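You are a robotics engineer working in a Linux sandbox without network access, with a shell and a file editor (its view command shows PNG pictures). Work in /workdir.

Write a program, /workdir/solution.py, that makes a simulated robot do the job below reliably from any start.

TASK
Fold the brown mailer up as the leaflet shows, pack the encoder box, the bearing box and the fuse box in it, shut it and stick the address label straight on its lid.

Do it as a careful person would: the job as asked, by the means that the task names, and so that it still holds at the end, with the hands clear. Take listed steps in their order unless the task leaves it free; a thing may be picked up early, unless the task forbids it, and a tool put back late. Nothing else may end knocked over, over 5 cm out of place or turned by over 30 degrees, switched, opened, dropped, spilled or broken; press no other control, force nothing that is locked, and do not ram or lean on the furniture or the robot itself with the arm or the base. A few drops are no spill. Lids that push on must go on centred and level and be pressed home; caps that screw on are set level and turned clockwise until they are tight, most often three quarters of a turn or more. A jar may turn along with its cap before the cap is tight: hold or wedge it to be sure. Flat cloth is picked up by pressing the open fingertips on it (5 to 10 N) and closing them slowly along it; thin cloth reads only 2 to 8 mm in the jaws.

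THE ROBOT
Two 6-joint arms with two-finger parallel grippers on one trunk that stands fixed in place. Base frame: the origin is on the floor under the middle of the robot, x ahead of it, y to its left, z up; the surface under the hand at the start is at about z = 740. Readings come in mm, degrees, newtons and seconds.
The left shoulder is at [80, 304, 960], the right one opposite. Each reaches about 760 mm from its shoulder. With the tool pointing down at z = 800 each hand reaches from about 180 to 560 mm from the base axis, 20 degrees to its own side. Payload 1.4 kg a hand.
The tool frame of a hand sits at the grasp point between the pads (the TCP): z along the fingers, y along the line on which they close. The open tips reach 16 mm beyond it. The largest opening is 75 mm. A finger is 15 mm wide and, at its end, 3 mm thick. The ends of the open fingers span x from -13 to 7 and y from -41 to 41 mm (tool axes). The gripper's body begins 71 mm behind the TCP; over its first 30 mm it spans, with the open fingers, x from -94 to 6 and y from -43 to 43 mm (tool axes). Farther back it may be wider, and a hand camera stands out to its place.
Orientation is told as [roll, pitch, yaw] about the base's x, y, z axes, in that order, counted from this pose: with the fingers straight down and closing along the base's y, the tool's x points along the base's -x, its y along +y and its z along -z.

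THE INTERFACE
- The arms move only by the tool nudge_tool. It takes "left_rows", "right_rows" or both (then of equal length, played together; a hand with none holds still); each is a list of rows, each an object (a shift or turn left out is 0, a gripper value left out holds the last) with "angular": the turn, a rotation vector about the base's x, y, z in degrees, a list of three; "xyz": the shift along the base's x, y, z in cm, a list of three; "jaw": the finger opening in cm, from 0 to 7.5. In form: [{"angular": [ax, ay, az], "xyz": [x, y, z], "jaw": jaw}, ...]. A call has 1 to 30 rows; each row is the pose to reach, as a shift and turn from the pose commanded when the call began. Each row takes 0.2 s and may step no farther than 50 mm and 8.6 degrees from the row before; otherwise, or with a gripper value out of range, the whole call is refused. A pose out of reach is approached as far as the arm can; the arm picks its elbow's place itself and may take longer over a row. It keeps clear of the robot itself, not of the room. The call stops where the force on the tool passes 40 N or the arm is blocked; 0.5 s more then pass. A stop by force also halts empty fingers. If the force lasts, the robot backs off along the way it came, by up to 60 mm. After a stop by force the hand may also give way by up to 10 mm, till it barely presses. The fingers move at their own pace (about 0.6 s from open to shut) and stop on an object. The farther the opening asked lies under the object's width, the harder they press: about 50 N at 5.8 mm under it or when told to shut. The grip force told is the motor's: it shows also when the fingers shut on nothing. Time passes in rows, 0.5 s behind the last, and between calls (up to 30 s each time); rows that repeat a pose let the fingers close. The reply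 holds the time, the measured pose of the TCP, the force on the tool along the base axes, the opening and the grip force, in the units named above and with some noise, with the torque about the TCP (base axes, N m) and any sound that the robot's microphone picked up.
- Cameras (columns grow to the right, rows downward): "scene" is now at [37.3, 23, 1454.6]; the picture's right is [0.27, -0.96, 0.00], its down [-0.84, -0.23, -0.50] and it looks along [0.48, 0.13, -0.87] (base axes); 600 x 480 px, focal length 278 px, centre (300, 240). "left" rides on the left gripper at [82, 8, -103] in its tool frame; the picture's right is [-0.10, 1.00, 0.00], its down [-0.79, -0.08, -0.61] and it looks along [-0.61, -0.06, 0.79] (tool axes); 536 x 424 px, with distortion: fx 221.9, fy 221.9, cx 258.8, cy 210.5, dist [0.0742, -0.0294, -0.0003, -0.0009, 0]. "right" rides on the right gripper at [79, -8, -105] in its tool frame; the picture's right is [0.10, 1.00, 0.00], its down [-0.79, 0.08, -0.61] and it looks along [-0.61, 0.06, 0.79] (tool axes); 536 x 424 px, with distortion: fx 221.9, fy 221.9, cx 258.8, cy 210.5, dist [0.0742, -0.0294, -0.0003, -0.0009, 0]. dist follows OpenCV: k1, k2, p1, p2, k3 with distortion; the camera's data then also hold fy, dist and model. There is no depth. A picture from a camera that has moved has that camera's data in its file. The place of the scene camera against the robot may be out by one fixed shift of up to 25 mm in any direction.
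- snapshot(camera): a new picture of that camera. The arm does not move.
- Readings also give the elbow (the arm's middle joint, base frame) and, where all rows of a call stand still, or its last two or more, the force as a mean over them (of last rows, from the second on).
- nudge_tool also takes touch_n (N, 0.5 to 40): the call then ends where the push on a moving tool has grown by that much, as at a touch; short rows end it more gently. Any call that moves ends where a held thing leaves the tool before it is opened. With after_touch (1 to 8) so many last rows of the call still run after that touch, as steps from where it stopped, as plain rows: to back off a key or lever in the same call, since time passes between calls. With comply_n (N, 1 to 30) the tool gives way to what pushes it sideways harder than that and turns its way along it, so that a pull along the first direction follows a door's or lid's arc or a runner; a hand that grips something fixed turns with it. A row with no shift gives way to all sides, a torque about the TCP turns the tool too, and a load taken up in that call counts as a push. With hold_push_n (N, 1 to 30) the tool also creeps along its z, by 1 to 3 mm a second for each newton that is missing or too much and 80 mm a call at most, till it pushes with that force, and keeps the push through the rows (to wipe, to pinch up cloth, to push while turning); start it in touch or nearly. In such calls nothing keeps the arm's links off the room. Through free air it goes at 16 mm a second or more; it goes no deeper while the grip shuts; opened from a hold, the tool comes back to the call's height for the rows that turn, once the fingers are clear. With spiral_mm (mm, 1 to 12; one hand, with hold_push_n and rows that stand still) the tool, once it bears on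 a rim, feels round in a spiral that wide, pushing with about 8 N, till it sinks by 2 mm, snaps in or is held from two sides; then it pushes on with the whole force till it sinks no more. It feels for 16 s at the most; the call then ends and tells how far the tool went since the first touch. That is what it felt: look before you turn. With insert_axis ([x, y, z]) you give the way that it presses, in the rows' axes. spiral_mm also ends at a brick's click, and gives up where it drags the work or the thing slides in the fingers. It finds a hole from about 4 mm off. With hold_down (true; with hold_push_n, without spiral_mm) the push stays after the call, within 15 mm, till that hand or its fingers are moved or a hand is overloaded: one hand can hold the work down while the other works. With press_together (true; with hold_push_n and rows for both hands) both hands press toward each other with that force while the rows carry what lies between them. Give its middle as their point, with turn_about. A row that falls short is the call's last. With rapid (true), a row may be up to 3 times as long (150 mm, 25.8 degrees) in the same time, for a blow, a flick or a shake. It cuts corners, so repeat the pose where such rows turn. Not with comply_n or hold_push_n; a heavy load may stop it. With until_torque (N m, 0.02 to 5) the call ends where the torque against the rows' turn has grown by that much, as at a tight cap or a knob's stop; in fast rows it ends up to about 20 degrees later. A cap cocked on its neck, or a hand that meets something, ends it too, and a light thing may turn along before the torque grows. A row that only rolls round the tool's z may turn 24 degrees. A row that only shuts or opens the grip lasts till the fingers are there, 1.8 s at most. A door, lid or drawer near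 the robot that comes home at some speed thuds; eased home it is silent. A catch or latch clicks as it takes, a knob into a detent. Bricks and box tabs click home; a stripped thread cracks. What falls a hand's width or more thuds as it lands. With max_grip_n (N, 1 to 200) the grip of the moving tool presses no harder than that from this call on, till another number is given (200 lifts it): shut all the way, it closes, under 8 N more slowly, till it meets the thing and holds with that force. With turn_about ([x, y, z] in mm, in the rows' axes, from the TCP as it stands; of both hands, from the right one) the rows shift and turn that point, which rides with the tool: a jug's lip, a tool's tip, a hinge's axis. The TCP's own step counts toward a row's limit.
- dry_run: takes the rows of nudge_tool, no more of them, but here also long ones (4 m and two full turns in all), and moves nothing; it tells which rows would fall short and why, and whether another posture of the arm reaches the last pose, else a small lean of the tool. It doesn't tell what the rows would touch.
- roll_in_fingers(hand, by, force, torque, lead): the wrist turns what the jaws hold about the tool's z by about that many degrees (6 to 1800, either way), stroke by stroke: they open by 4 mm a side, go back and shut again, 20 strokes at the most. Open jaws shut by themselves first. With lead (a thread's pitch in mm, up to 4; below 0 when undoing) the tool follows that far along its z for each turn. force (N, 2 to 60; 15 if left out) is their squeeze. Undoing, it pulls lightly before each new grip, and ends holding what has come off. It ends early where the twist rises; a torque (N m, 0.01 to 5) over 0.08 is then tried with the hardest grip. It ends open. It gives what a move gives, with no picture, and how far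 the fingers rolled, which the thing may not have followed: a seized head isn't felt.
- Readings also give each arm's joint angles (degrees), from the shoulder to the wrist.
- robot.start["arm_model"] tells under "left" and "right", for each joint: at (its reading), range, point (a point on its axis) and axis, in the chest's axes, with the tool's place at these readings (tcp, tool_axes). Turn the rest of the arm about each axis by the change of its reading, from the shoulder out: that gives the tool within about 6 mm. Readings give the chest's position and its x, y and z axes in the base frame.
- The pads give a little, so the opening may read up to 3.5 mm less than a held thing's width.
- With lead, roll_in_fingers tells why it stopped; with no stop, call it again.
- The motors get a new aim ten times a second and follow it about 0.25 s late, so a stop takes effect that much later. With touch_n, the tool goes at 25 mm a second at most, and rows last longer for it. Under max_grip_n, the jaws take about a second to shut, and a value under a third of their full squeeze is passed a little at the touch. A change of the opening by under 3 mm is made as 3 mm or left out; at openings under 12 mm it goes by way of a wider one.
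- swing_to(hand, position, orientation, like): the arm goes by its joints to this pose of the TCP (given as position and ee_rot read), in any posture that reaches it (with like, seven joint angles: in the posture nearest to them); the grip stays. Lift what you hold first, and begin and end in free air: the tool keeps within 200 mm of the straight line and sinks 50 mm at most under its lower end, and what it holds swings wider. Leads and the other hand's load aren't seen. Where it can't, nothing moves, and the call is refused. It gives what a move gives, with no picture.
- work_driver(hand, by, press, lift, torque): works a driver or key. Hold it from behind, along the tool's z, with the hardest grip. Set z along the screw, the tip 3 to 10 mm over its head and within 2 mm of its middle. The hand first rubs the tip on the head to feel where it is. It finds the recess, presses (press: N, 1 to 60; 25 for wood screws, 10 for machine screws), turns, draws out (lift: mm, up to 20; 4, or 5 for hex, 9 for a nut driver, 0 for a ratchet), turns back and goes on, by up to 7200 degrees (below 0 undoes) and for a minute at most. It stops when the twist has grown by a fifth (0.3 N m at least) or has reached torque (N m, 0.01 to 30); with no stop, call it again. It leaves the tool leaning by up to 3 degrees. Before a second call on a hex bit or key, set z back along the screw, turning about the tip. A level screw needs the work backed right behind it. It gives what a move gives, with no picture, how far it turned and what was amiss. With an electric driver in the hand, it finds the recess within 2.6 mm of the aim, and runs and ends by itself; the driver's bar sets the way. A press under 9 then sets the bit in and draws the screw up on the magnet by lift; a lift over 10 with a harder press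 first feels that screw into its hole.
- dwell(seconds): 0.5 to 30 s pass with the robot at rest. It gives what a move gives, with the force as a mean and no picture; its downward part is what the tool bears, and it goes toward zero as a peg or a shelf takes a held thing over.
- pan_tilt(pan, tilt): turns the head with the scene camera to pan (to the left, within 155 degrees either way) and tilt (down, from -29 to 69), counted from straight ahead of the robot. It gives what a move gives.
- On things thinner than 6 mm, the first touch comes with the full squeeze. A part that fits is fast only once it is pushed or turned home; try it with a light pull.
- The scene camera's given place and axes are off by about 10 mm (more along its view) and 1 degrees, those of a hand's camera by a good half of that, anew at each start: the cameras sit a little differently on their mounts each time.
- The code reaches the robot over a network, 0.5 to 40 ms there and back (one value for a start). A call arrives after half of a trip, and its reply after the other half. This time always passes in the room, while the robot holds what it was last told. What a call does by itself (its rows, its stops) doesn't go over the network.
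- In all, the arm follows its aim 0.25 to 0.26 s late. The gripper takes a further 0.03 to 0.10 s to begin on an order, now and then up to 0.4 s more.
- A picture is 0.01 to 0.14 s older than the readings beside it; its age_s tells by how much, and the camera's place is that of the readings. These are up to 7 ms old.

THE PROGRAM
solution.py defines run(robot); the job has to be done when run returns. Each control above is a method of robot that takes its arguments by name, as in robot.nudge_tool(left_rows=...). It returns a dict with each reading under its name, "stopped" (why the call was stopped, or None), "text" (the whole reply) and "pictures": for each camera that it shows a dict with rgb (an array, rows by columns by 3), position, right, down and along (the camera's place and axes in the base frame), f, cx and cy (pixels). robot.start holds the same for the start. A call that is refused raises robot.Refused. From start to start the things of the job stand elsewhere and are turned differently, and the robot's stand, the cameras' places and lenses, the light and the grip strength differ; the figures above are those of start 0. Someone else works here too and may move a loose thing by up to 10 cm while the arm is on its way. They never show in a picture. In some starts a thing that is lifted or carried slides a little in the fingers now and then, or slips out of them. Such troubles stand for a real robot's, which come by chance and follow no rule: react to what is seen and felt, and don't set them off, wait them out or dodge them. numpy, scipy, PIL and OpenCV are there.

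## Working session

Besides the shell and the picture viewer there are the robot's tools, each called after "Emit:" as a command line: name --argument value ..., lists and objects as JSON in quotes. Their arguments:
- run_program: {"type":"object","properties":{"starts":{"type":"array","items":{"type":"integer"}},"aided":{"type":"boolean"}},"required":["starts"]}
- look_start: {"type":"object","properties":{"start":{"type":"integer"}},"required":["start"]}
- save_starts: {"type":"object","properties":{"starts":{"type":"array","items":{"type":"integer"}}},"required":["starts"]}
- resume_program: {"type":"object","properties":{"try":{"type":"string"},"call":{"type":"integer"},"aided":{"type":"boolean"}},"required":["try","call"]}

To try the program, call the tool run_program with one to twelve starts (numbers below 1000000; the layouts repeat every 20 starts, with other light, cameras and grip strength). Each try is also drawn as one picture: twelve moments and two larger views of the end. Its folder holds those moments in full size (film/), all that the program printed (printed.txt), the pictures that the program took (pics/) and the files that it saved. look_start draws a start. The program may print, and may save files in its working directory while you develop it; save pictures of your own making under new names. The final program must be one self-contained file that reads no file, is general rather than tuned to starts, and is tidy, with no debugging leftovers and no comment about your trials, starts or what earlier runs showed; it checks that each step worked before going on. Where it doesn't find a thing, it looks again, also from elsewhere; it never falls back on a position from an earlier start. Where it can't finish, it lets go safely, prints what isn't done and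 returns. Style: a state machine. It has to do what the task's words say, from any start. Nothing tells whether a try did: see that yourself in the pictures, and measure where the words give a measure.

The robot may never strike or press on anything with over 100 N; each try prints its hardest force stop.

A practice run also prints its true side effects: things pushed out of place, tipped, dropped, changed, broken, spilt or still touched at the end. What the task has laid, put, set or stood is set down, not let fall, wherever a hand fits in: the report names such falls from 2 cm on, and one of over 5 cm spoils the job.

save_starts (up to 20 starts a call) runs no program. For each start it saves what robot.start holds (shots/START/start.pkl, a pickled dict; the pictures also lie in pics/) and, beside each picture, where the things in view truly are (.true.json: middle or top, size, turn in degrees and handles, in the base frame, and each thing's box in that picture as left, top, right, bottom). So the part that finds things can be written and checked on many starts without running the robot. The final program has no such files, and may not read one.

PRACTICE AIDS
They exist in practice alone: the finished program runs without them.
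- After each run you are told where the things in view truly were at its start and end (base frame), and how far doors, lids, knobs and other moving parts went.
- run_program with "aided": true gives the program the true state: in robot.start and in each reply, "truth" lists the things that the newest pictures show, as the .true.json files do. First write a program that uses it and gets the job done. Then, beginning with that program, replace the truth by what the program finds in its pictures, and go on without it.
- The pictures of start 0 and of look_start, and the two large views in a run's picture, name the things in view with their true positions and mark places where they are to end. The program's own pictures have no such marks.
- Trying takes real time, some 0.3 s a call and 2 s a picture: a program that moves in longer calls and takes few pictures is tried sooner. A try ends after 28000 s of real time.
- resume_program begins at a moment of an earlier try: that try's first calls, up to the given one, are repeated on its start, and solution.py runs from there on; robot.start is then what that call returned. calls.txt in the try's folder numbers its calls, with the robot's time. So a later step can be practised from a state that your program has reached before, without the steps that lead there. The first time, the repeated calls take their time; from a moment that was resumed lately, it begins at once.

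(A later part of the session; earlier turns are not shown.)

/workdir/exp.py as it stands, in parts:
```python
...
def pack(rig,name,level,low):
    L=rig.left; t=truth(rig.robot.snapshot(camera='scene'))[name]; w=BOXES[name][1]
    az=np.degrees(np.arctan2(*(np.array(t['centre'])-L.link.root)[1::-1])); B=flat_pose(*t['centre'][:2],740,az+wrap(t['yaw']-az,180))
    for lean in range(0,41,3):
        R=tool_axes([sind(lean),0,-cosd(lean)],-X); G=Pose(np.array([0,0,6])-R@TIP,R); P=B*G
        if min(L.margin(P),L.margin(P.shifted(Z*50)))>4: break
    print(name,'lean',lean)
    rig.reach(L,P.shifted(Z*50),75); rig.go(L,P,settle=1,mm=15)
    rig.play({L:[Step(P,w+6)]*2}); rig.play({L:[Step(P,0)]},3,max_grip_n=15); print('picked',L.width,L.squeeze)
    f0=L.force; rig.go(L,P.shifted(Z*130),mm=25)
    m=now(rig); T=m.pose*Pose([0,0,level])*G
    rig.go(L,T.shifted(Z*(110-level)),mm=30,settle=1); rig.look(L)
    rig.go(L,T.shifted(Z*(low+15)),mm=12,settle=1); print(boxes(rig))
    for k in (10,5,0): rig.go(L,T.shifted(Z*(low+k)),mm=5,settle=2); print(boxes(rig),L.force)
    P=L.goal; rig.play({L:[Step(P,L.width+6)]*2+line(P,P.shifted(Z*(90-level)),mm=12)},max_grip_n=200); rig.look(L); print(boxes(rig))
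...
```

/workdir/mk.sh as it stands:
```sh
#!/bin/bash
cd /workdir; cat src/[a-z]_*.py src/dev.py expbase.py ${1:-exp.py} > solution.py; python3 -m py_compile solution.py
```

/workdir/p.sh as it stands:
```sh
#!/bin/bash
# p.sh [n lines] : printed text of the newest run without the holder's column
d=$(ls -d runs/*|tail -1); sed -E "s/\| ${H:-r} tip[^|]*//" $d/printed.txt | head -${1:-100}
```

Emit:
resume_program --try "134_start4" --call 289 --aided true

```text
start 4: the program ran to its end; ended at 564 s after 5 calls; force stops 0; side effects: encoder box is still touched; picture: runs/135_start4/film.png
truly, at the start (base frame, mm): brown mailer middle [381.0, 39.0, 741.0], turned -94.0 degrees; encoder box middle [578.0, 373.0, 748.0], turned 28.0 degrees; brown mailer inside top [385.0, 39.0, 743.0], turned -94.0 degrees; bearing box middle [576.0, 457.0, 748.0], turned 180.0 degrees; fuse box middle [517.0, 258.0, 748.0], turned -120.0 degrees; address label middle [377.0, -287.0, 815.0], turned -67.0 degrees; label feeder middle [420.0, -268.0, 777.0], turned -67.0 degrees; brown mailer right inner wall middle [368.0, -165.0, 741.0], turned to -0.0 degrees (shut 90.0, open 0.0); brown mailer right wall top middle [371.0, -126.0, 741.0], turned to -0.0 degrees (shut 90.0, open 0.0); brown mailer right outer wall middle [373.0, -86.0, 741.0], turned to -0.0 degrees (shut 90.0, open 0.0); brown mailer right front ear middle [293.0, -61.0, 741.0], turned to -0.0 degrees (shut 90.0, open 0.0); brown mailer right back ear middle [456.0, -71.0, 741.0], turned to 0.0 degrees (shut 90.0, open 0.0); brown mailer left inner wall middle [394.0, 242.0, 741.0], turned to -0.0 degrees (shut 90.0, open 0.0); brown mailer right lid wing middle [537.0, -74.0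, 741.0], turned to 0.0 degrees (shut 90.0, open 0.0)
truly, at the end (base frame, mm): brown mailer middle [377.0, 50.0, 741.0], turned -50.0 degrees; encoder box middle [577.0, 375.0, 748.0], turned 28.0 degrees; brown mailer inside top [380.0, 53.0, 743.0], turned -50.0 degrees; bearing box middle [576.0, 457.0, 748.0], turned 180.0 degrees; fuse box middle [293.0, 559.0, 748.0], turned -154.0 degrees; address label middle [377.0, -287.0, 815.0], turned -67.0 degrees; power bank middle [730.0, 420.0, 748.0], turned -10.0 degrees; label feeder middle [420.0, -268.0, 777.0], turned -67.0 degrees; usb stick middle [850.0, 360.0, 744.0], turned -60.0 degrees; brown mailer tuck flap middle [468.0, 127.0, 896.0], turned to 64.3 degrees (shut 90.0, open 0.0); brown mailer left lid wing middle [384.0, 151.0, 860.0], turned to 98.7 degrees (shut 90.0, open 0.0); brown mailer lid middle [442.0, 105.0, 839.0], turned to -56.2 degrees (shut 90.0, open 0.0); parts bin middle [790.0, 600.0, 802.0], turned -92.0 degrees; two-way radio middle [880.0, 470.0, 832.0], turned -80.0 degrees; brown mailer back wall middle [413.0, 80.0, 778.0], turned to 88.9 degrees (shut 90.0, open 0.0); brown mailer right front ear middle [411.0, -32.0, 777.0], turned to 89.4 degrees (shut 90.0, open 0.0)
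truly, parts that move: brown mailer right inner wall turns from 90 (shut) to 0 (open) degrees: -0 at the start, -0 to 90.9 on the way, 90.8 at the end; brown mailer right wall top turns from 90 (shut) to 0 (open) degrees: -0 at the start, -0 to 88.6 on the way, 88.6 at the end; brown mailer right outer wall turns from 90 (shut) to 0 (open) degrees: -0 at the start, -0 to 89.6 on the way, 89.6 at the end; brown mailer right front ear turns from 90 (shut) to 0 (open) degrees: -0 at the start, -0 to 89.4 on the way, 89.4 at the end; brown mailer right back ear turns from 90 (shut) to 0 (open) degrees: 0 at the start, 0 to 0 on the way, 0 at the end; brown mailer left inner wall turns from 90 (shut) to 0 (open) degrees: -0 at the start, -0 to 91.2 on the way, 91.1 at the end; brown mailer right lid wing turns from 90 (shut) to 0 (open) degrees: 0 at the start, 0 to 91.5 on the way, 91.4 at the end; brown mailer front wall turns from 90 (shut) to 0 (open) degrees: 89.1 at the start, 89.1 to 89.3 on the way, 89.3 at the end
restored /workdir/runs/134_start4/ck_289_open.pkl 0.3
encoder box lean 15
[292] pack: l[-118.3  362.4    2.1] e[-0.1  0.8 -0.9] w74 M[377.  50. -50.]  |l  |r 
[293] pack: l[-119.   359.9    2.2] e[-0.7 -1.6 -0.8] w58 M[377.  50. -50.]  |l  |r 
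[294] pack: l[-119.9  360.     1.4] e[-1.5 -1.5 -1.6] w52 M[377.  50. -50.]  |l  |r 
picked 51.6 16.2
OUT OF REACH pack left -7.5 [575.2 371.5 891.7] [-8.3 70.6  7.4 85.2 94.4 20.7]
aborted
```

```bash
cd /workdir; ./p.sh 70 | cut -c1-200
```

```text
restored /workdir/runs/134_start4/ck_289_open.pkl 0.3
encoder box lean 15
[292] pack: l[-118.3  362.4    2.1] e[-0.1  0.8 -0.9] w74 M[377.  50. -50.]  |l  |r 
[293] pack: l[-119.   359.9    2.2] e[-0.7 -1.6 -0.8] w58 M[377.  50. -50.]  |l  |r 
[294] pack: l[-119.9  360.     1.4] e[-1.5 -1.5 -1.6] w52 M[377.  50. -50.]  |l  |r 
picked 51.6 16.2
OUT OF REACH pack left -7.5 [575.2 371.5 891.7] [-8.3 70.6  7.4 85.2 94.4 20.7]
aborted
```

```bash
cd /workdir; sed -i 's/f0=L.force; rig.go(L,P.shifted(Z\*130),mm=25)/rig.go(L,P.shifted(Z*50),mm=25); rig.go(L,Pose([310,280,880],P.R))/' exp.py; ./mk.sh
```

```text
(no output)
```

Emit:
resume_program --try "134_start4" --call 289 --aided true

```text
start 4: the program crashed; ended at 579 s after 16 calls; force stops 0; side effects: none; picture: runs/136_start4/film.png
truly, at the start (base frame, mm): brown mailer middle [381.0, 39.0, 741.0], turned -94.0 degrees; encoder box middle [578.0, 373.0, 748.0], turned 28.0 degrees; brown mailer inside top [385.0, 39.0, 743.0], turned -94.0 degrees; bearing box middle [576.0, 457.0, 748.0], turned 180.0 degrees; fuse box middle [517.0, 258.0, 748.0], turned -120.0 degrees; address label middle [377.0, -287.0, 815.0], turned -67.0 degrees; label feeder middle [420.0, -268.0, 777.0], turned -67.0 degrees; brown mailer right inner wall middle [368.0, -165.0, 741.0], turned to -0.0 degrees (shut 90.0, open 0.0); brown mailer right wall top middle [371.0, -126.0, 741.0], turned to -0.0 degrees (shut 90.0, open 0.0); brown mailer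 right outer wall middle [373.0, -86.0, 741.0], turned to -0.0 degrees (shut 90.0, open 0.0); brown mailer right front ear middle [293.0, -61.0, 741.0], turned to -0.0 degrees (shut 90.0, open 0.0); brown mailer right back ear middle [456.0, -71.0, 741.0], turned to 0.0 degrees (shut 90.0, open 0.0); brown mailer left inner wall middle [394.0, 242.0, 741.0], turned to -0.0 degrees (shut 90.0, open 0.0); brown mailer right lid wing middle [537.0, -74.0, 741.0], turned to 0.0 degrees (shut 90.0, open 0.0)
truly, at the end (base frame, mm): brown mailer middle [451.0, -81.0, 741.0], turned -57.0 degrees; encoder box middle [381.0, 43.0, 748.0], turned -49.0 degrees; brown mailer inside top [454.0, -79.0, 743.0], turned -57.0 degrees; address label middle [377.0, -287.0, 815.0], turned -67.0 degrees; brown mailer left wall top middle [405.0, -9.0, 815.0], turned to 89.9 degrees (shut 90.0, open 0.0); brown mailer left lid wing middle [471.0, 18.0, 859.0], turned to 99.4 degrees (shut 90.0, open 0.0); brown mailer left outer wall middle [403.0, -7.0, 778.0], turned to 89.6 degrees (shut 90.0, open 0.0); brown mailer left inner wall middle [407.0, -13.0, 779.0], turned to 89.6 degrees (shut 90.0, open 0.0); brown mailer lid middle [523.0, -35.0, 838.0], turned to -57.3 degrees (shut 90.0, open 0.0); brown mailer back wall middle [490.0, -56.0, 778.0], turned to 89.1 degrees (shut 90.0, open 0.0); brown mailer front wall middle [411.0, -106.0, 778.0], turned to 89.3 degrees (shut 90.0, open 0.0); label feeder middle [420.0, -268.0, 777.0], turned -67.0 degrees; brown mailer tuck flap middle [552.0, -16.0, 894.0], turned to 64.3 degrees (shut 90.0, open 0.0); brown mailer right lid wing middle [551.0, -107.0, 860.0], turned to 91.3 degrees (shut 90.0, open 0.0); brown mailer right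 wall top middle [497.0, -153.0, 815.0], turned to 88.6 degrees (shut 90.0, open 0.0); brown mailer right inner wall middle [495.0, -150.0, 779.0], turned to 90.8 degrees (shut 90.0, open 0.0)
truly, parts that move: brown mailer right inner wall turns from 90 (shut) to 0 (open) degrees: -0 at the start, -0 to 90.8 on the way, 90.8 at the end; brown mailer right wall top turns from 90 (shut) to 0 (open) degrees: -0 at the start, -0 to 88.6 on the way, 88.6 at the end; brown mailer right outer wall turns from 90 (shut) to 0 (open) degrees: -0 at the start, -0 to -0 on the way, -0 at the end; brown mailer right front ear turns from 90 (shut) to 0 (open) degrees: -0 at the start, -0 to 89.4 on the way, 89.4 at the end; brown mailer right back ear turns from 90 (shut) to 0 (open) degrees: 0 at the start, 0 to 89.4 on the way, 89.4 at the end; brown mailer left inner wall turns from 90 (shut) to 0 (open) degrees: -0 at the start, -0 to 89.6 on the way, 89.6 at the end; brown mailer right lid wing turns from 90 (shut) to 0 (open) degrees: 0 at the start, 0 to 91.4 on the way, 91.3 at the end; brown mailer left lid wing turns from 90 (shut) to 0 (open) degrees: 98.7 at the start, 98.7 to 99.4 on the way, 99.4 at the end
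restored /workdir/runs/134_start4/ck_289_open.pkl 0.3
encoder box lean 15
[292] pack: l[-118.3  362.4    2.1] e[-0.1  0.8 -0.9] w74 M[377.  50. -50.]  |l  |r 
[293] pack: l[-119.   359.9    2.2] e[-0.7 -1.6 -0.8] w58 M[377.  50. -50.]  |l  |r 
[294] pack: l[-119.9  360.     1.4] e[-1.5 -1.5 -1.6] w52 M[377.  50. -50.]  |l  |r 
picked 51.6 16.2
[295] pack: l[-116.5  365.2   55.4] e[1.6 3.3 2.4] w52 M[377.  50. -50.]  |l  |r 
[296] pack: l[-218.5  100.9  122.9] e[-0.   1.3  1.7] w52 M[377.  50. -50.]  |l  |r 
[297] pack: l[-115.8    7.9  113. ] e[-4.1 -1.  -2.9] w52 M[425. -51. -60.]  |l  |r 
[299] pack: l[-155.4    5.8   22.1] e[-4.8 -3.3 -3.8] w52 M[451. -81. -57.] Lid=-57 Lt=90 |l  |r 
enc[-149.6    6.5   28. ] y7 t34 bea[-383.1  397.8    5. ] y57 t0 fus[-622.8  216.1    5. ] y83 t0
[300] pack: l[-155.1    6.4   22. ] e[-4.6 -2.8  1.1] w52 M[451. -81. -57.]  |l  |r 
enc[-149.     7.4   28. ] y8 t35 bea[-383.1  397.8    5. ] y57 t0 fus[-622.8  216.1    5. ] y83 t0 [ 0.6 -1.7  4.9]
[301] pack: l[-153.9    7.2   21.4] e[-3.6 -2.   5.4] w52 M[451. -81. -57.]  |l  |r 
enc[-148.5    8.2   27. ] y8 t33 bea[-383.1  397.8    5. ] y57 t0 fus[-622.8  216.1    5. ] y83 t0 [-0.8 -0.6  5.9]
[302] pack: l[-151.2    7.4   19.2] e[-0.9 -1.9  8.2] w52 M[451. -81. -57.]  |l  |r 
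enc[-147.1    8.5   25. ] y8 t30 bea[-383.1  397.8    5. ] y57 t0 fus[-622.8  216.1    5. ] y83 t0 [-2.3  0.3  7.3]
[303] pack: l[-150.8    8.7  100.5] e[-0.6 -0.6 -0.5] w58 M[451. -81. -57.]  |l  |r 
enc[-142.1    8.8    5. ] y8 t0 bea[-383.1  397.8    5. ] y57 t0 fus[-622.8  216.1    5. ] y83 t0
Traceback (most recent call last):
  File "solution.py", line 1420, in run
    try: main(robot)
         ~~~~^^^^^^^
  File "solution.py", line 1490, in main
    pack(rig,'encoder box',0,5); pack(rig,'bearing box',16,-1); pack(rig,'fuse box',32,-1)
                                 ~~~~^^^^^^^^^^^^^^^^^^^^^^^^^
  File "solution.py", line 1473, in pack
    L=rig.left; t=truth(rig.robot.snapshot(camera='scene'))[name]; w=BOXES[name][1]
                  ~~~~~~~~~~~~~~~~~~~~~~~~~~~~~~~~~~~~~~~~~^^^^^^
KeyError: 'bearing box'
```

```bash
cd /workdir; ./p.sh 70 | cut -c1-200
```

```text
restored /workdir/runs/134_start4/ck_289_open.pkl 0.3
encoder box lean 15
[292] pack: l[-118.3  362.4    2.1] e[-0.1  0.8 -0.9] w74 M[377.  50. -50.]  |l  |r 
[293] pack: l[-119.   359.9    2.2] e[-0.7 -1.6 -0.8] w58 M[377.  50. -50.]  |l  |r 
[294] pack: l[-119.9  360.     1.4] e[-1.5 -1.5 -1.6] w52 M[377.  50. -50.]  |l  |r 
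picked 51.6 16.2
[295] pack: l[-116.5  365.2   55.4] e[1.6 3.3 2.4] w52 M[377.  50. -50.]  |l  |r 
[296] pack: l[-218.5  100.9  122.9] e[-0.   1.3  1.7] w52 M[377.  50. -50.]  |l  |r 
[297] pack: l[-115.8    7.9  113. ] e[-4.1 -1.  -2.9] w52 M[425. -51. -60.]  |l  |r 
[299] pack: l[-155.4    5.8   22.1] e[-4.8 -3.3 -3.8] w52 M[451. -81. -57.] Lid=-57 Lt=90 |l  |r 
enc[-149.6    6.5   28. ] y7 t34 bea[-383.1  397.8    5. ] y57 t0 fus[-622.8  216.1    5. ] y83 t0
[300] pack: l[-155.1    6.4   22. ] e[-4.6 -2.8  1.1] w52 M[451. -81. -57.]  |l  |r 
enc[-149.     7.4   28. ] y8 t35 bea[-383.1  397.8    5. ] y57 t0 fus[-622.8  216.1    5. ] y83 t0 [ 0.6 -1.7  4.9]
[301] pack: l[-153.9    7.2   21.4] e[-3.6 -2.   5.4] w52 M[451. -81. -57.]  |l  |r 
enc[-148.5    8.2   27. ] y8 t33 bea[-383.1  397.8    5. ] y57 t0 fus[-622.8  216.1    5. ] y83 t0 [-0.8 -0.6  5.9]
[302] pack: l[-151.2    7.4   19.2] e[-0.9 -1.9  8.2] w52 M[451. -81. -57.]  |l  |r 
enc[-147.1    8.5   25. ] y8 t30 bea[-383.1  397.8    5. ] y57 t0 fus[-622.8  216.1    5. ] y83 t0 [-2.3  0.3  7.3]
[303] pack: l[-150.8    8.7  100.5] e[-0.6 -0.6 -0.5] w58 M[451. -81. -57.]  |l  |r 
enc[-142.1    8.8    5. ] y8 t0 bea[-383.1  397.8    5. ] y57 t0 fus[-622.8  216.1    5. ] y83 t0
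Traceback (most recent call last):
  File "solution.py", line 1420, in run
    try: main(robot)
         ~~~~^^^^^^^
  File "solution.py", line 1490, in main
    pack(rig,'encoder box',0,5); pack(rig,'bearing box',16,-1); pack(rig,'fuse box',32,-1)
                                 ~~~~^^^^^^^^^^^^^^^^^^^^^^^^^
  File "solution.py", line 1473, in pack
    L=rig.left; t=truth(rig.robot.snapshot(camera='scene'))[name]; w=BOXES[name][1]
                  ~~~~~~~~~~~~~~~~~~~~~~~~~~~~~~~~~~~~~~~~~^^^^^^
KeyError: 'bearing box'
```

```bash
cd /workdir && ls && wc -l src/*.py expbase.py exp.py && cat mk.sh && cat exp.py
```

```text
__pycache__
cal1.pkl
cal1.py
cal2.py
cal3.pkl
cal3.py
cal4.py
cal5.py
cam.py
ck.py
exp.py
expbase.py
fit0.py
kin.py
lay.py
lib0.py
mk.sh
old
p.sh
pics
runs
shots
solution.py
src
start0
t1.py
t10.py
t11.py
t2.py
t3.py
t4.py
t5.py
t6.py
t7.py
t8.py
t9.py
v
vt.py
  202 src/a_geom.py
  276 src/b_motion.py
   89 src/c_camera.py
  180 src/d_mailer.py
   44 src/dev.py
  142 src/e_fit.py
  369 src/f_work.py
   56 src/g_plan.py
  110 expbase.py
   23 exp.py
 1491 total
#!/bin/bash
cd /workdir; cat src/[a-z]_*.py src/dev.py expbase.py ${1:-exp.py} > solution.py; python3 -m py_compile solution.py
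def boxes(rig):
    t=truth(rig.robot.last); M=now(rig).pose
    return ' '.join(f"{k[:3]}{M.inv()(v['centre'])} y{wrap(v['yaw']-M.yaw,180):.0f} t{v['tilt']}" for k,v in t.items() if k in BOXES)
def pack(rig,name,level,low):
    L=rig.left; t=truth(rig.robot.snapshot(camera='scene'))[name]; w=BOXES[name][1]
    az=np.degrees(np.arctan2(*(np.array(t['centre'])-L.link.root)[1::-1])); B=flat_pose(*t['centre'][:2],740,az+wrap(t['yaw']-az,180))
    for lean in range(0,41,3):
        R=tool_axes([sind(lean),0,-cosd(lean)],-X); G=Pose(np.array([0,0,6])-R@TIP,R); P=B*G
        if min(L.margin(P),L.margin(P.shifted(Z*50)))>4: break
    print(name,'lean',lean)
    rig.reach(L,P.shifted(Z*50),75); rig.go(L,P,settle=1,mm=15)
    rig.play({L:[Step(P,w+6)]*2}); rig.play({L:[Step(P,0)]},3,max_grip_n=15); print('picked',L.width,L.squeeze)
    rig.go(L,P.shifted(Z*50),mm=25); rig.go(L,Pose([310,280,880],P.R))
    m=now(rig); T=m.pose*Pose([0,0,level])*G
    rig.go(L,T.shifted(Z*(110-level)),mm=30,settle=1); rig.look(L)
    rig.go(L,T.shifted(Z*(low+15)),mm=12,settle=1); print(boxes(rig))
    for k in (10,5,0): rig.go(L,T.shifted(Z*(low+k)),mm=5,settle=2); print(boxes(rig),L.force)
    P=L.goal; rig.play({L:[Step(P,L.width+6)]*2+line(P,P.shifted(Z*(90-level)),mm=12)},max_grip_n=200); rig.look(L); print(boxes(rig))
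def main(robot):
    robot,rig,*_=resume(robot); L,R=rig.left,rig.right
    TOUCH.append(1); m=now(rig)
    pack(rig,'encoder box',0,5); pack(rig,'bearing box',16,-1); pack(rig,'fuse box',32,-1)
    park(rig,L); done(rig,'packed')
```

```bash
cd /workdir && cat src/a_geom.py src/b_motion.py
```

```text
import copy
import functools
import re

import cv2
import numpy as np
from scipy.sparse.csgraph import dijkstra
from scipy.spatial import ConvexHull
from scipy.spatial.transform import Rotation

X, Y, Z = np.eye(3)
SIDES = ("left", "right")


# ------------------------------------------------------------------ geometry

def unit(v):
    v = np.asarray(v, float)
    return v / np.linalg.norm(v, axis=-1, keepdims=True)


def turn(rotvec):
    """Matrix of a rotation vector in degrees."""
    return cv2.Rodrigues(np.radians(np.asarray(rotvec, float)))[0]


def rotvec(R):
    return Rotation.from_matrix(R).as_rotvec(degrees=True)


def wrap(deg, period=360.0):
    return (deg + period / 2) % period - period / 2


def cosd(deg):
    return np.cos(np.radians(deg))


def sind(deg):
    return np.sin(np.radians(deg))


class Pose:
    """A rigid frame: origin p (mm) and axes R (columns)."""

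    def __init__(self, p=(0, 0, 0), R=np.eye(3)):
        self.p = np.array(p, float)
        self.R = np.array(R, float)

    def __mul__(self, other):
        return Pose(self.p + self.R @ other.p, self.R @ other.R)

    def __call__(self, points):
        return np.asarray(points, float) @ self.R.T + self.p

    def inv(self):
        return Pose(-self.R.T @ self.p, self.R.T)

    def shifted(self, shift):
        return Pose(self.p + shift, self.R)

    def nudged(self, six):
        return Pose(self.p + six[:3], turn(six[3:6]) @ self.R)

    def minus(self, other):
        return np.r_[self.p - other.p, rotvec(self.R @ other.R.T)]

    def toward(self, other, share):
        return self.nudged(other.minus(self) * share)

    @property
    def yaw(self):
        return np.degrees(np.arctan2(self.R[1, 0], self.R[0, 0]))


def flat_pose(x, y, z, yaw):
    return Pose((x, y, z), turn(Z * yaw))


FINGERS_DOWN = np.diag([-1.0, 1.0, -1.0])


def from_rpy(rpy):
    return Rotation.from_euler("xyz", rpy, degrees=True).as_matrix() @ FINGERS_DOWN


def tool_axes(along, camera_side):
    """Tool axes with the fingers along one direction and the camera toward another."""
    z = unit(along)
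    y = unit(np.cross(z, camera_side))
    return np.column_stack([np.cross(y, z), y, z])


# ---------------------------------------------------------------- kinematics

JOINT_MIN = np.array([-148, -88, 15, -88, 2, -118.0])
JOINT_MAX = np.array([173, 118, 175, 88, 178, 118.0])
UPPER_ARM, FOREARM, WRIST = 264.0, np.array([245.0, 0, 60]), 74.0
WRIST_TO_TCP = np.array([44.0, 0, 166.3])
TOOL_AT_ZERO = np.array([[0, 0, 1], [0, 1, 0], [-1, 0, 0.0]])


class Linkage:
    """One arm's kinematics; joint angles in degrees as the robot reads them."""

    def __init__(self, side):
        self.sign = 1 if side == "right" else -1
        self.root = np.array([60.0, -300.0 * self.sign, 960.0])

    def chain(self, q):
        """The tool's pose, and a point and the axis of each joint."""
        s = self.sign
        R1 = turn(Z * s * q[0])
        R2 = R1 @ turn(Y * q[1])
        R3 = R2 @ turn(Y * (q[2] - 90))
        R4 = R3 @ turn(Y * q[3])
        R5 = R4 @ turn(Z * s * (90 - q[4]))
        R = R5 @ turn(X * s * q[5]) @ TOOL_AT_ZERO
        shoulder = self.root + 20 * R1[:, 0]
        elbow = shoulder + UPPER_ARM * R2[:, 2]
        bend = elbow + R3 @ FOREARM
        wrist = bend + WRIST * R4[:, 0]
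        points = np.array([self.root, shoulder, elbow, bend, wrist, wrist])
        axes = np.array([s * Z, R1[:, 1], R1[:, 1], R1[:, 1], -s * R4[:, 2], s * R5[:, 0]])
        return Pose(wrist + R @ WRIST_TO_TCP, R), points, axes

    def forward(self, q):
        return self.chain(q)[0]

    def spine(self, q):
        """Points along the arm from the shoulder to the end of the wrist's motor."""
        _, points, axes = self.chain(q)
        return np.vstack([points[1:5], points[4] - 45 * self.sign * axes[4]])

    def inverse(self, pose):
        """Joint angles for a pose, or a stack of poses; beyond reach the elbow's angle comes out under its limit."""
        x, y, up = np.moveaxis(pose.p - pose.R @ WRIST_TO_TCP - self.root, -1, 0)
        azimuth = np.degrees(np.arctan2(y, x))
        along, across = pose.R[..., 2], pose.R[..., 0]
        ahead = lambda v: v[..., 0] * cosd(azimuth) + v[..., 1] * sind(azimuth)
        aside = lambda v: v[..., 1] * cosd(azimuth) - v[..., 0] * sind(azimuth)
        swing = np.degrees(np.arcsin(np.clip(aside(along), -1, 1)))
        pitch = wrap(np.degrees(np.arctan2(-along[..., 2], ahead(along))) - 90) + 90
        out = np.hypot(x, y) - 20 - WRIST * cosd(pitch)
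        up = up + WRIST * sind(pitch)
        fore = np.linalg.norm(FOREARM)
        c = (out ** 2 + up ** 2 - UPPER_ARM ** 2 - fore ** 2) / (2 * UPPER_ARM * fore)
        bend = np.arccos(np.clip(c, -1, 1))
        q2 = np.degrees(np.arctan2(out, up) - np.arctan2(fore * np.sin(bend), UPPER_ARM + fore * np.cos(bend)))
        q3 = np.degrees(bend + np.arctan2(FOREARM[2], FOREARM[0]))
        forward = ahead(across) * cosd(pitch) - across[..., 2] * sind(pitch)
        upward = ahead(across) * sind(pitch) + across[..., 2] * cosd(pitch)
        roll = np.degrees(np.arctan2(aside(across) * cosd(swing) - forward * sind(swing), -upward))
        s = self.sign
        return np.stack([s * azimuth, q2, q3 - 100 * np.maximum(c - 1, 0), pitch - q2 - q3 + 90, 90 - s * swing, s * roll], -1)

    def jacobian(self, q):
        """Metres of the TCP per radian of each joint."""
        pose, points, axes = self.chain(q)
        return np.cross(axes, (pose.p - points) / 1000).T


def hand_parts(width):
    """The hand as convex clouds of points in its tool's axes: two fingers, body, wrist and camera."""
    block = lambda xs, ys, zs: np.array([(x, y, z) for x in xs for y in ys for z in zs], float)
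    finger = np.vstack([block((-9, 7), (0, 3), (16,)), block((-32, 7), (0, 6), (-14,)), block((-75, 7), (0, 25), (-53, -70))])
    return [(finger + Y * width / 2) * [1, s, 1] for s in (-1, 1)] + [
        block((-94, -44, 8), (-44, 0, 44), (-60, -101)), block((-80, -8), (-36, 36), (-101, -200)),
        block((60, 110), (-30, 30), (-90, -135))]


@functools.cache
def hand_faces(width):
    """The planes that bound each of the hand's parts."""
    return [np.unique(ConvexHull(part).equations.round(3), axis=0) for part in hand_parts(width)]


def hand_gap(pose, width, points):
    """How far each point lies from the hand, at the least."""
    local = (points - pose.p) @ pose.R
    return np.min([(local @ faces[:, :3].T + faces[:, 3]).max(1) for faces in hand_faces(round(width))], 0)


def segment_gap(a, b, points):
    along = np.clip((points - a) @ (b - a) / ((b - a) @ (b - a)), 0, 1)
    return np.linalg.norm(points - a - along[:, None] * (b - a), axis=1)


def hand_cloud(width):
    """Points all over the hand."""
    parts = hand_parts(width)
    return np.vstack([((part[:, None] + part) / 2)[np.triu_indices(len(part))] for part in parts])


BULK = np.vstack(hand_parts(60)[2:])
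BULK_LEVEL = np.where(np.arange(len(BULK)) >= len(BULK) - len(hand_parts(60)[-1]), 855, 900)


def trunk_gap(bulk):
    """How far a hand, given by its BULK points along the last axis but one, keeps off the robot's own shelf."""
    x, z = bulk[..., 0], bulk[..., 2]
    return np.minimum(np.maximum(x - 165, z - BULK_LEVEL), x - 70).min(-1)

# -------------------------------------------------------------------- motion

PLAY = np.array([0.42, 0.6, 0.95, 1.27, 1.03, 0.82])     # degrees by which friction holds each joint back
PLAY_PER_LOAD = np.array([0.0, 0.1, 0.0, 0.0, 0.0, 0.0])
DROOP = np.array([0.0, -0.25, -0.08, 0.0, 0.0, 0.0])
STIFFNESS = np.array([80.0, 80, 80, 10, 10, 10])         # N m per radian
BACKLASH = np.array([0.18, 0.01, 0.0, 0.02, 0.06, 0.03])
FLEX = 0.07                                              # the links' give, as a share of the motors'
SAG = np.array([0.0, 0.06, 0.03, 0.35, 0.5, 0.1])        # degrees per N m of the arm's own weight
MASSES = np.array([1.5, 1.0, 0.45, 0.4, 0.75])
MOST_STRAIN = 80.0                                       # mm by which a command may lie beyond what the hand touches
ROW_MM, ROW_DEG, MAX_ROWS = 48.0, 8.3, 30

# What calibration finds for each arm: joint offsets, the shift and turn of its root, those of its camera.
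USUAL_ERRORS = np.r_[np.zeros(10), -0.93, np.zeros(7)]
ERROR_SPREAD = np.r_[1, 0.4, 0.4, 4, 2, 4, 15, 8, 8, 0.25, 0.25, 0.25, 5, 5, 5, 0.5, 0.5, 0.5]


class Step:
    """One row of a hand's path: true pose, opening (mm) and the force (N) to press with."""

    def __init__(self, pose, jaw=None, push=None):
        self.pose, self.jaw, self.push = pose, jaw, np.zeros(3) if push is None else push


class Arm:
    def __init__(self, side, reading):
        self.side = side
        self.link = Linkage(side)
        self.errors = USUAL_ERRORS.copy()
        self.read(reading)
        self.command = self.link.forward(self.q)
        self.mount = self.command.inv() * View(reading["pictures"][side]).pose
        self.cast = None
        self.heading = np.zeros(6)
        self.goal = self.pose
        self.jaw = self.width

    def read(self, reading):
        get = lambda name: reading[f"{self.side}_{name}"]
        self.q = self.link.inverse(Pose(get("position"), from_rpy(get("ee_rot"))))
        self.force = np.array(get("ft_force"))
        self.width = get("grip_width")
        self.squeeze = get("gripper_force")

    def weight(self, q):
        """The torque (N m) of the arm's own weight at each joint."""
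        pose, points, axes = self.link.chain(q)
        centres = np.vstack([(points[1:5] + points[2:]) / 2, pose([-35, 0, -95])])
        torques = np.cross((centres - points[:, None]) / 1000, -9.81 * Z) @ axes[..., None]
        return np.triu(torques[..., 0], -1) @ MASSES

    def root(self, errors):
        R = turn(errors[9:12])
        return Pose(self.link.root + errors[6:9] - R @ self.link.root, R)

    def tool(self, joints, errors):
        return self.root(errors) * self.link.forward(joints + errors[:6])

    def camera(self, joints, errors):
        return self.tool(joints, errors) * self.mount.nudged(errors[12:])

    @property
    def joints(self):
        """The joint readings with what the gears and links give way."""
        lead = self.link.inverse(self.command) - self.q
        return self.q + SAG * self.weight(self.q) - BACKLASH * np.clip(lead / PLAY, -1, 1) - FLEX * lead

    @property
    def pose(self):
        return self.tool(self.joints, self.errors)

    def joints_for(self, pose):
        q = self.link.inverse(self.root(self.errors).inv() * pose) - self.errors[:6]
        return q - SAG * self.weight(q)

    def margin(self, pose):
        """Degrees left to the nearest joint limit, for a pose or a stack of poses; below zero it is out of reach."""
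        root = self.root(self.errors).inv()
        q = self.link.inverse(Pose(root(pose.p), root.R @ pose.R)) - self.errors[:6]
        return np.minimum(q - JOINT_MIN, JOINT_MAX - q).min(-1)

    def solids(self):
        """The hand and the forearm as convex clouds of points."""
        pose, spine = self.pose, self.link.spine(self.q)
        cube = np.array([(x, y, z) for x in (-1, 1) for y in (-1, 1) for z in (-1, 1)]) * 42
        links = [np.vstack([a + cube, b + cube]) for a, b in zip(spine, spine[1:])]
        return [pose(part) for part in hand_parts(self.width)] + links

    def commands(self, steps):
        """Poses to command so that the joints, held back by friction, follow the steps."""
        q, poses = self.q.copy(), []
        for step in steps:
            wanted = self.joints_for(step.pose)
            moving = np.abs(wanted - q) > 0.2
            self.heading = np.where(moving, np.sign(wanted - q), 0.7 * self.heading)
            q = np.where(moving, wanted, q)
            J = self.link.jacobian(wanted)
            torque = J.T @ step.push
            torque /= max(1, 1000 * np.linalg.norm(J @ (torque / STIFFNESS)) / MOST_STRAIN)
            play = PLAY + PLAY_PER_LOAD * np.abs(torque - self.weight(wanted))
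            aim = wanted + DROOP + self.heading * BACKLASH + (1 + FLEX) * (self.heading * play + np.degrees(torque / STIFFNESS))
            poses.append(self.link.forward(np.clip(aim, JOINT_MIN + 0.5, JOINT_MAX - 0.5)))
        return poses


def line(start, end, mm=40.0, deg=7.0, jaw=None, push=None):
    """Steps along a straight line."""
    d = end.minus(start)
    n = int(max(1, np.ceil(np.linalg.norm(d[:3]) / mm), np.ceil(np.linalg.norm(d[3:]) / deg)))
    return [Step(start.nudged(d * (i + 1) / n), jaw, push) for i in range(n)]


class Route:
    """The shortest way for a hand between two poses that keeps off the obstacles, by way of some trial poses."""

    MARGIN = 20.0

    def __init__(self, arm, start, end, width, end_width, obstacles):
        self.arm, self.obstacles = arm, obstacles
        self.ends = [(pose, w, min(self.gap(pose, w), self.MARGIN)) for pose, w in ((start, width), (end, end_width))]
        nodes = [start, end] + [pose for pose in self.trials(start, end) if self.gap(pose, max(width, end_width)) > 5]
        places, axes = np.array([n.p for n in nodes]), np.array([n.R for n in nodes])
        angles = np.degrees(np.arccos(np.clip((np.einsum("aij,bij->ab", axes, axes) - 1) / 2, -1, 1)))
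        cost = np.hypot(np.linalg.norm(places - places[:, None], axis=-1), 4 * angles) + 30
        known = set()
        while True:
            before, path = dijkstra(cost, indices=0, return_predecessors=True)[1], [1]
            while path[0]:
                path.insert(0, before[path[0]])
            fresh = set(zip(path, path[1:])) - known
            if not fresh or len(known) > 400:
                break
            for a, b in fresh:
                cost[a, b] += self.penalty(nodes[a], nodes[b], end_width if a else max(width, end_width * (b == 1)))
            known |= fresh
        self.poses = [nodes[i] for i in path]

    def trials(self, start, end):
        chance = np.random.default_rng(0)
        poses = [pose.shifted(way * far) for pose in (start, end) for way in (Z, -pose.R[:, 2]) for far in (45, 100, 170)]
        for _ in range(60):
            pose = start.toward(end, chance.uniform())
            pose.p += chance.normal(0, 90, 3)
            pose.p[2] = chance.uniform(830, 1030)
            poses.append(pose.nudged(np.r_[0, 0, 0, chance.normal(0, 10, 3)]))
        return poses

    def gap(self, pose, width):
        """The least room around the hand and forearm; a joint near its limit counts as little room."""
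        points, radii = self.obstacles[:, :3], self.obstacles[:, 3]
        spine = self.arm.link.spine(self.arm.link.inverse(pose))[1:]
        links = np.min([segment_gap(a, b, points) for a, b in zip(spine, spine[1:])], 0) - 36
        lowest = pose(np.vstack(hand_parts(width)))[:, 2].min() - TABLE - CARD
        return min((np.minimum(hand_gap(pose, width, points), links) - radii).min(), lowest,
                   trunk_gap(pose(BULK)) + self.MARGIN, 5 * self.arm.margin(pose) + self.MARGIN)

    def penalty(self, a, b, width):
        for step in line(a, b, 20, 8)[::-1]:
            wanted = min([self.MARGIN] + [room + 0.2 * np.linalg.norm(step.pose.p - pose.p) for pose, _, room in self.ends])
            lack = wanted - 2 - self.gap(step.pose, width)
            if lack > 0:
                return 2000 + 100 * max(lack, *(wanted - self.gap(s.pose, width) for s in line(a, b, 45, 15)))
        return 0


class Rig:
    """Both arms, moved by true poses."""

    def __init__(self, robot):
        self.robot = robot
        self.arms = {side: Arm(side, robot.start) for side in SIDES}
        self.left, self.right = self.arms["left"], self.arms["right"]
        self.reply = robot.start
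        self.mailer, self.clutter, self.clicks = None, np.zeros((0, 3)), 0

    def take(self, reply):
        self.reply = reply
        self.clicks += "heard: click" in reply["text"]
        for arm in self.arms.values():
            arm.read(reply)

    def play(self, paths, settle=0, **options):
        """Runs {arm: steps} together, the shorter path waiting at its end, then rests for some rows."""
        count = max(len(steps) for steps in paths.values()) + settle
        tracks = {}
        for arm, steps in paths.items():
            aims = list(zip(arm.commands(steps), (step.jaw for step in steps)))
            tracks[arm] = [(arm.command, None)] + aims + aims[-1:] * (count - len(steps))
            arm.goal = steps[-1].pose
        rows = []
        for i in range(count):
            gaps = [track[i + 1][0].minus(track[i][0]) for track in tracks.values()]
            parts = int(max(max(np.linalg.norm(g[:3]) / ROW_MM, np.linalg.norm(g[3:]) / ROW_DEG) for g in gaps)) + 1
            for k in range(1, parts + 1):
                rows.append({arm: (track[i][0].toward(track[i + 1][0], k / parts), track[i + 1][1])
                             for arm, track in tracks.items()})
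        while rows:
            done = self.send(rows[:MAX_ROWS], options)
            if not done:
                return False
            rows = self.bridge(rows[done:])
        return True

    def bridge(self, rows):
        """The rows, led in from where the hands are commanded now."""
        if not rows:
            return rows
        gaps = [pose.minus(arm.command) for arm, (pose, _) in rows[0].items()]
        parts = int(max(max(np.linalg.norm(g[:3]) / ROW_MM, np.linalg.norm(g[3:]) / ROW_DEG) for g in gaps)) + 1
        return [{arm: (arm.command.toward(pose, k / parts), None) for arm, (pose, _) in rows[0].items()}
                for k in range(1, parts)] + rows

    def send(self, rows, options):
        """One call; returns how many rows are done, or 0 if it was stopped by anything but a giving grip."""
        arguments = dict(options)
        for arm in rows[0]:
            sent = arguments[f"{arm.side}_rows"] = []
            for row in rows:
                pose, jaw = row[arm]
                d = pose.minus(arm.command)
                sent.append({"xyz": (d[:3] / 10).tolist(), "angular": d[3:].tolist()})
                if jaw is not None:
                    sent[-1]["jaw"] = jaw / 10
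                    arm.jaw = jaw
        self.take(self.robot.nudge_tool(**arguments))
        stop = self.reply["stopped"] or ""
        whole = not stop and "short" not in self.reply["text"]
        gave = re.search(r"row (\d+).*left the tool", stop)
        for arm in self.arms.values() if stop else rows[0]:
            arm.command = rows[-1][arm][0] if whole else arm.link.forward(arm.q)
            if not whole and not gave:
                arm.goal = arm.pose
        if not whole:
            print("call cut short:", self.reply["stopped"], [t for t in self.reply["text"].split("\n") if "short" in t])
        return len(rows) if whole else max(int(gave.group(1)) - 1, 1) if gave else 0

    def resync(self, arm):
        """After a stop the robot sets its own command: finds it again by rocking the joints in free air."""
        middle, misses = arm.link.inverse(arm.command), []
        for sway in (-2.5, 2.5):
            aim = middle + sway * np.array([0.5, -0.8, 1, -1, 1, 1])
            halfway = arm.command.toward(arm.link.forward(aim), 0.5)
            self.send([{arm: (pose, None)} for pose in [halfway] + [arm.link.forward(aim)] * 3], {})
            misses.append(arm.q + DROOP - aim)
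        arm.command = arm.link.forward(aim + np.mean(misses, 0))
        arm.goal = arm.pose

    def go(self, arm, pose, settle=0, **how):
        return self.play({arm: line(arm.goal, pose, **how)}, settle)

    def obstacles(self, arm):
        """Points that a hand must keep off, each with a radius."""
        other = self.left if arm is self.right else self.right
        spine = other.link.spine(other.q)
        links = np.vstack([np.linspace(a, b, 6) for a, b in zip(spine, spine[1:])])
        clouds = [(self.mailer.skin(), CARD / 2), (self.clutter, 5), (other.pose(hand_cloud(other.width)), 8), (links, 50)]
        return np.vstack([np.c_[cloud, np.full(len(cloud), radius)] for cloud, radius in clouds])

    def reach(self, arm, pose, jaw=None):
        """Through free air to a pose."""
        ways = Route(arm, arm.goal, pose, arm.width, arm.width if jaw is None else jaw, self.obstacles(arm)).poses
        steps = line(*ways[:2]) if len(ways) > 2 else []
        for a, b in list(zip(ways, ways[1:]))[len(ways) > 2:]:
            steps += [Step(a, jaw)] + line(a, b, jaw=jaw)
        return self.play({arm: steps})

    def look(self, arm):
        """A picture from a hand's camera, placed by the calibration, with the arms masked out."""
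        view = View(self.robot.snapshot(camera=arm.side)["pictures"][arm.side], arm.cast)
        view.pose, view.joints = arm.camera(arm.joints, arm.errors), arm.joints
        for other in self.arms.values():
            for solid in other.solids()[:3 if other is arm else None]:
                view.hide(solid, 5)
        return view
```

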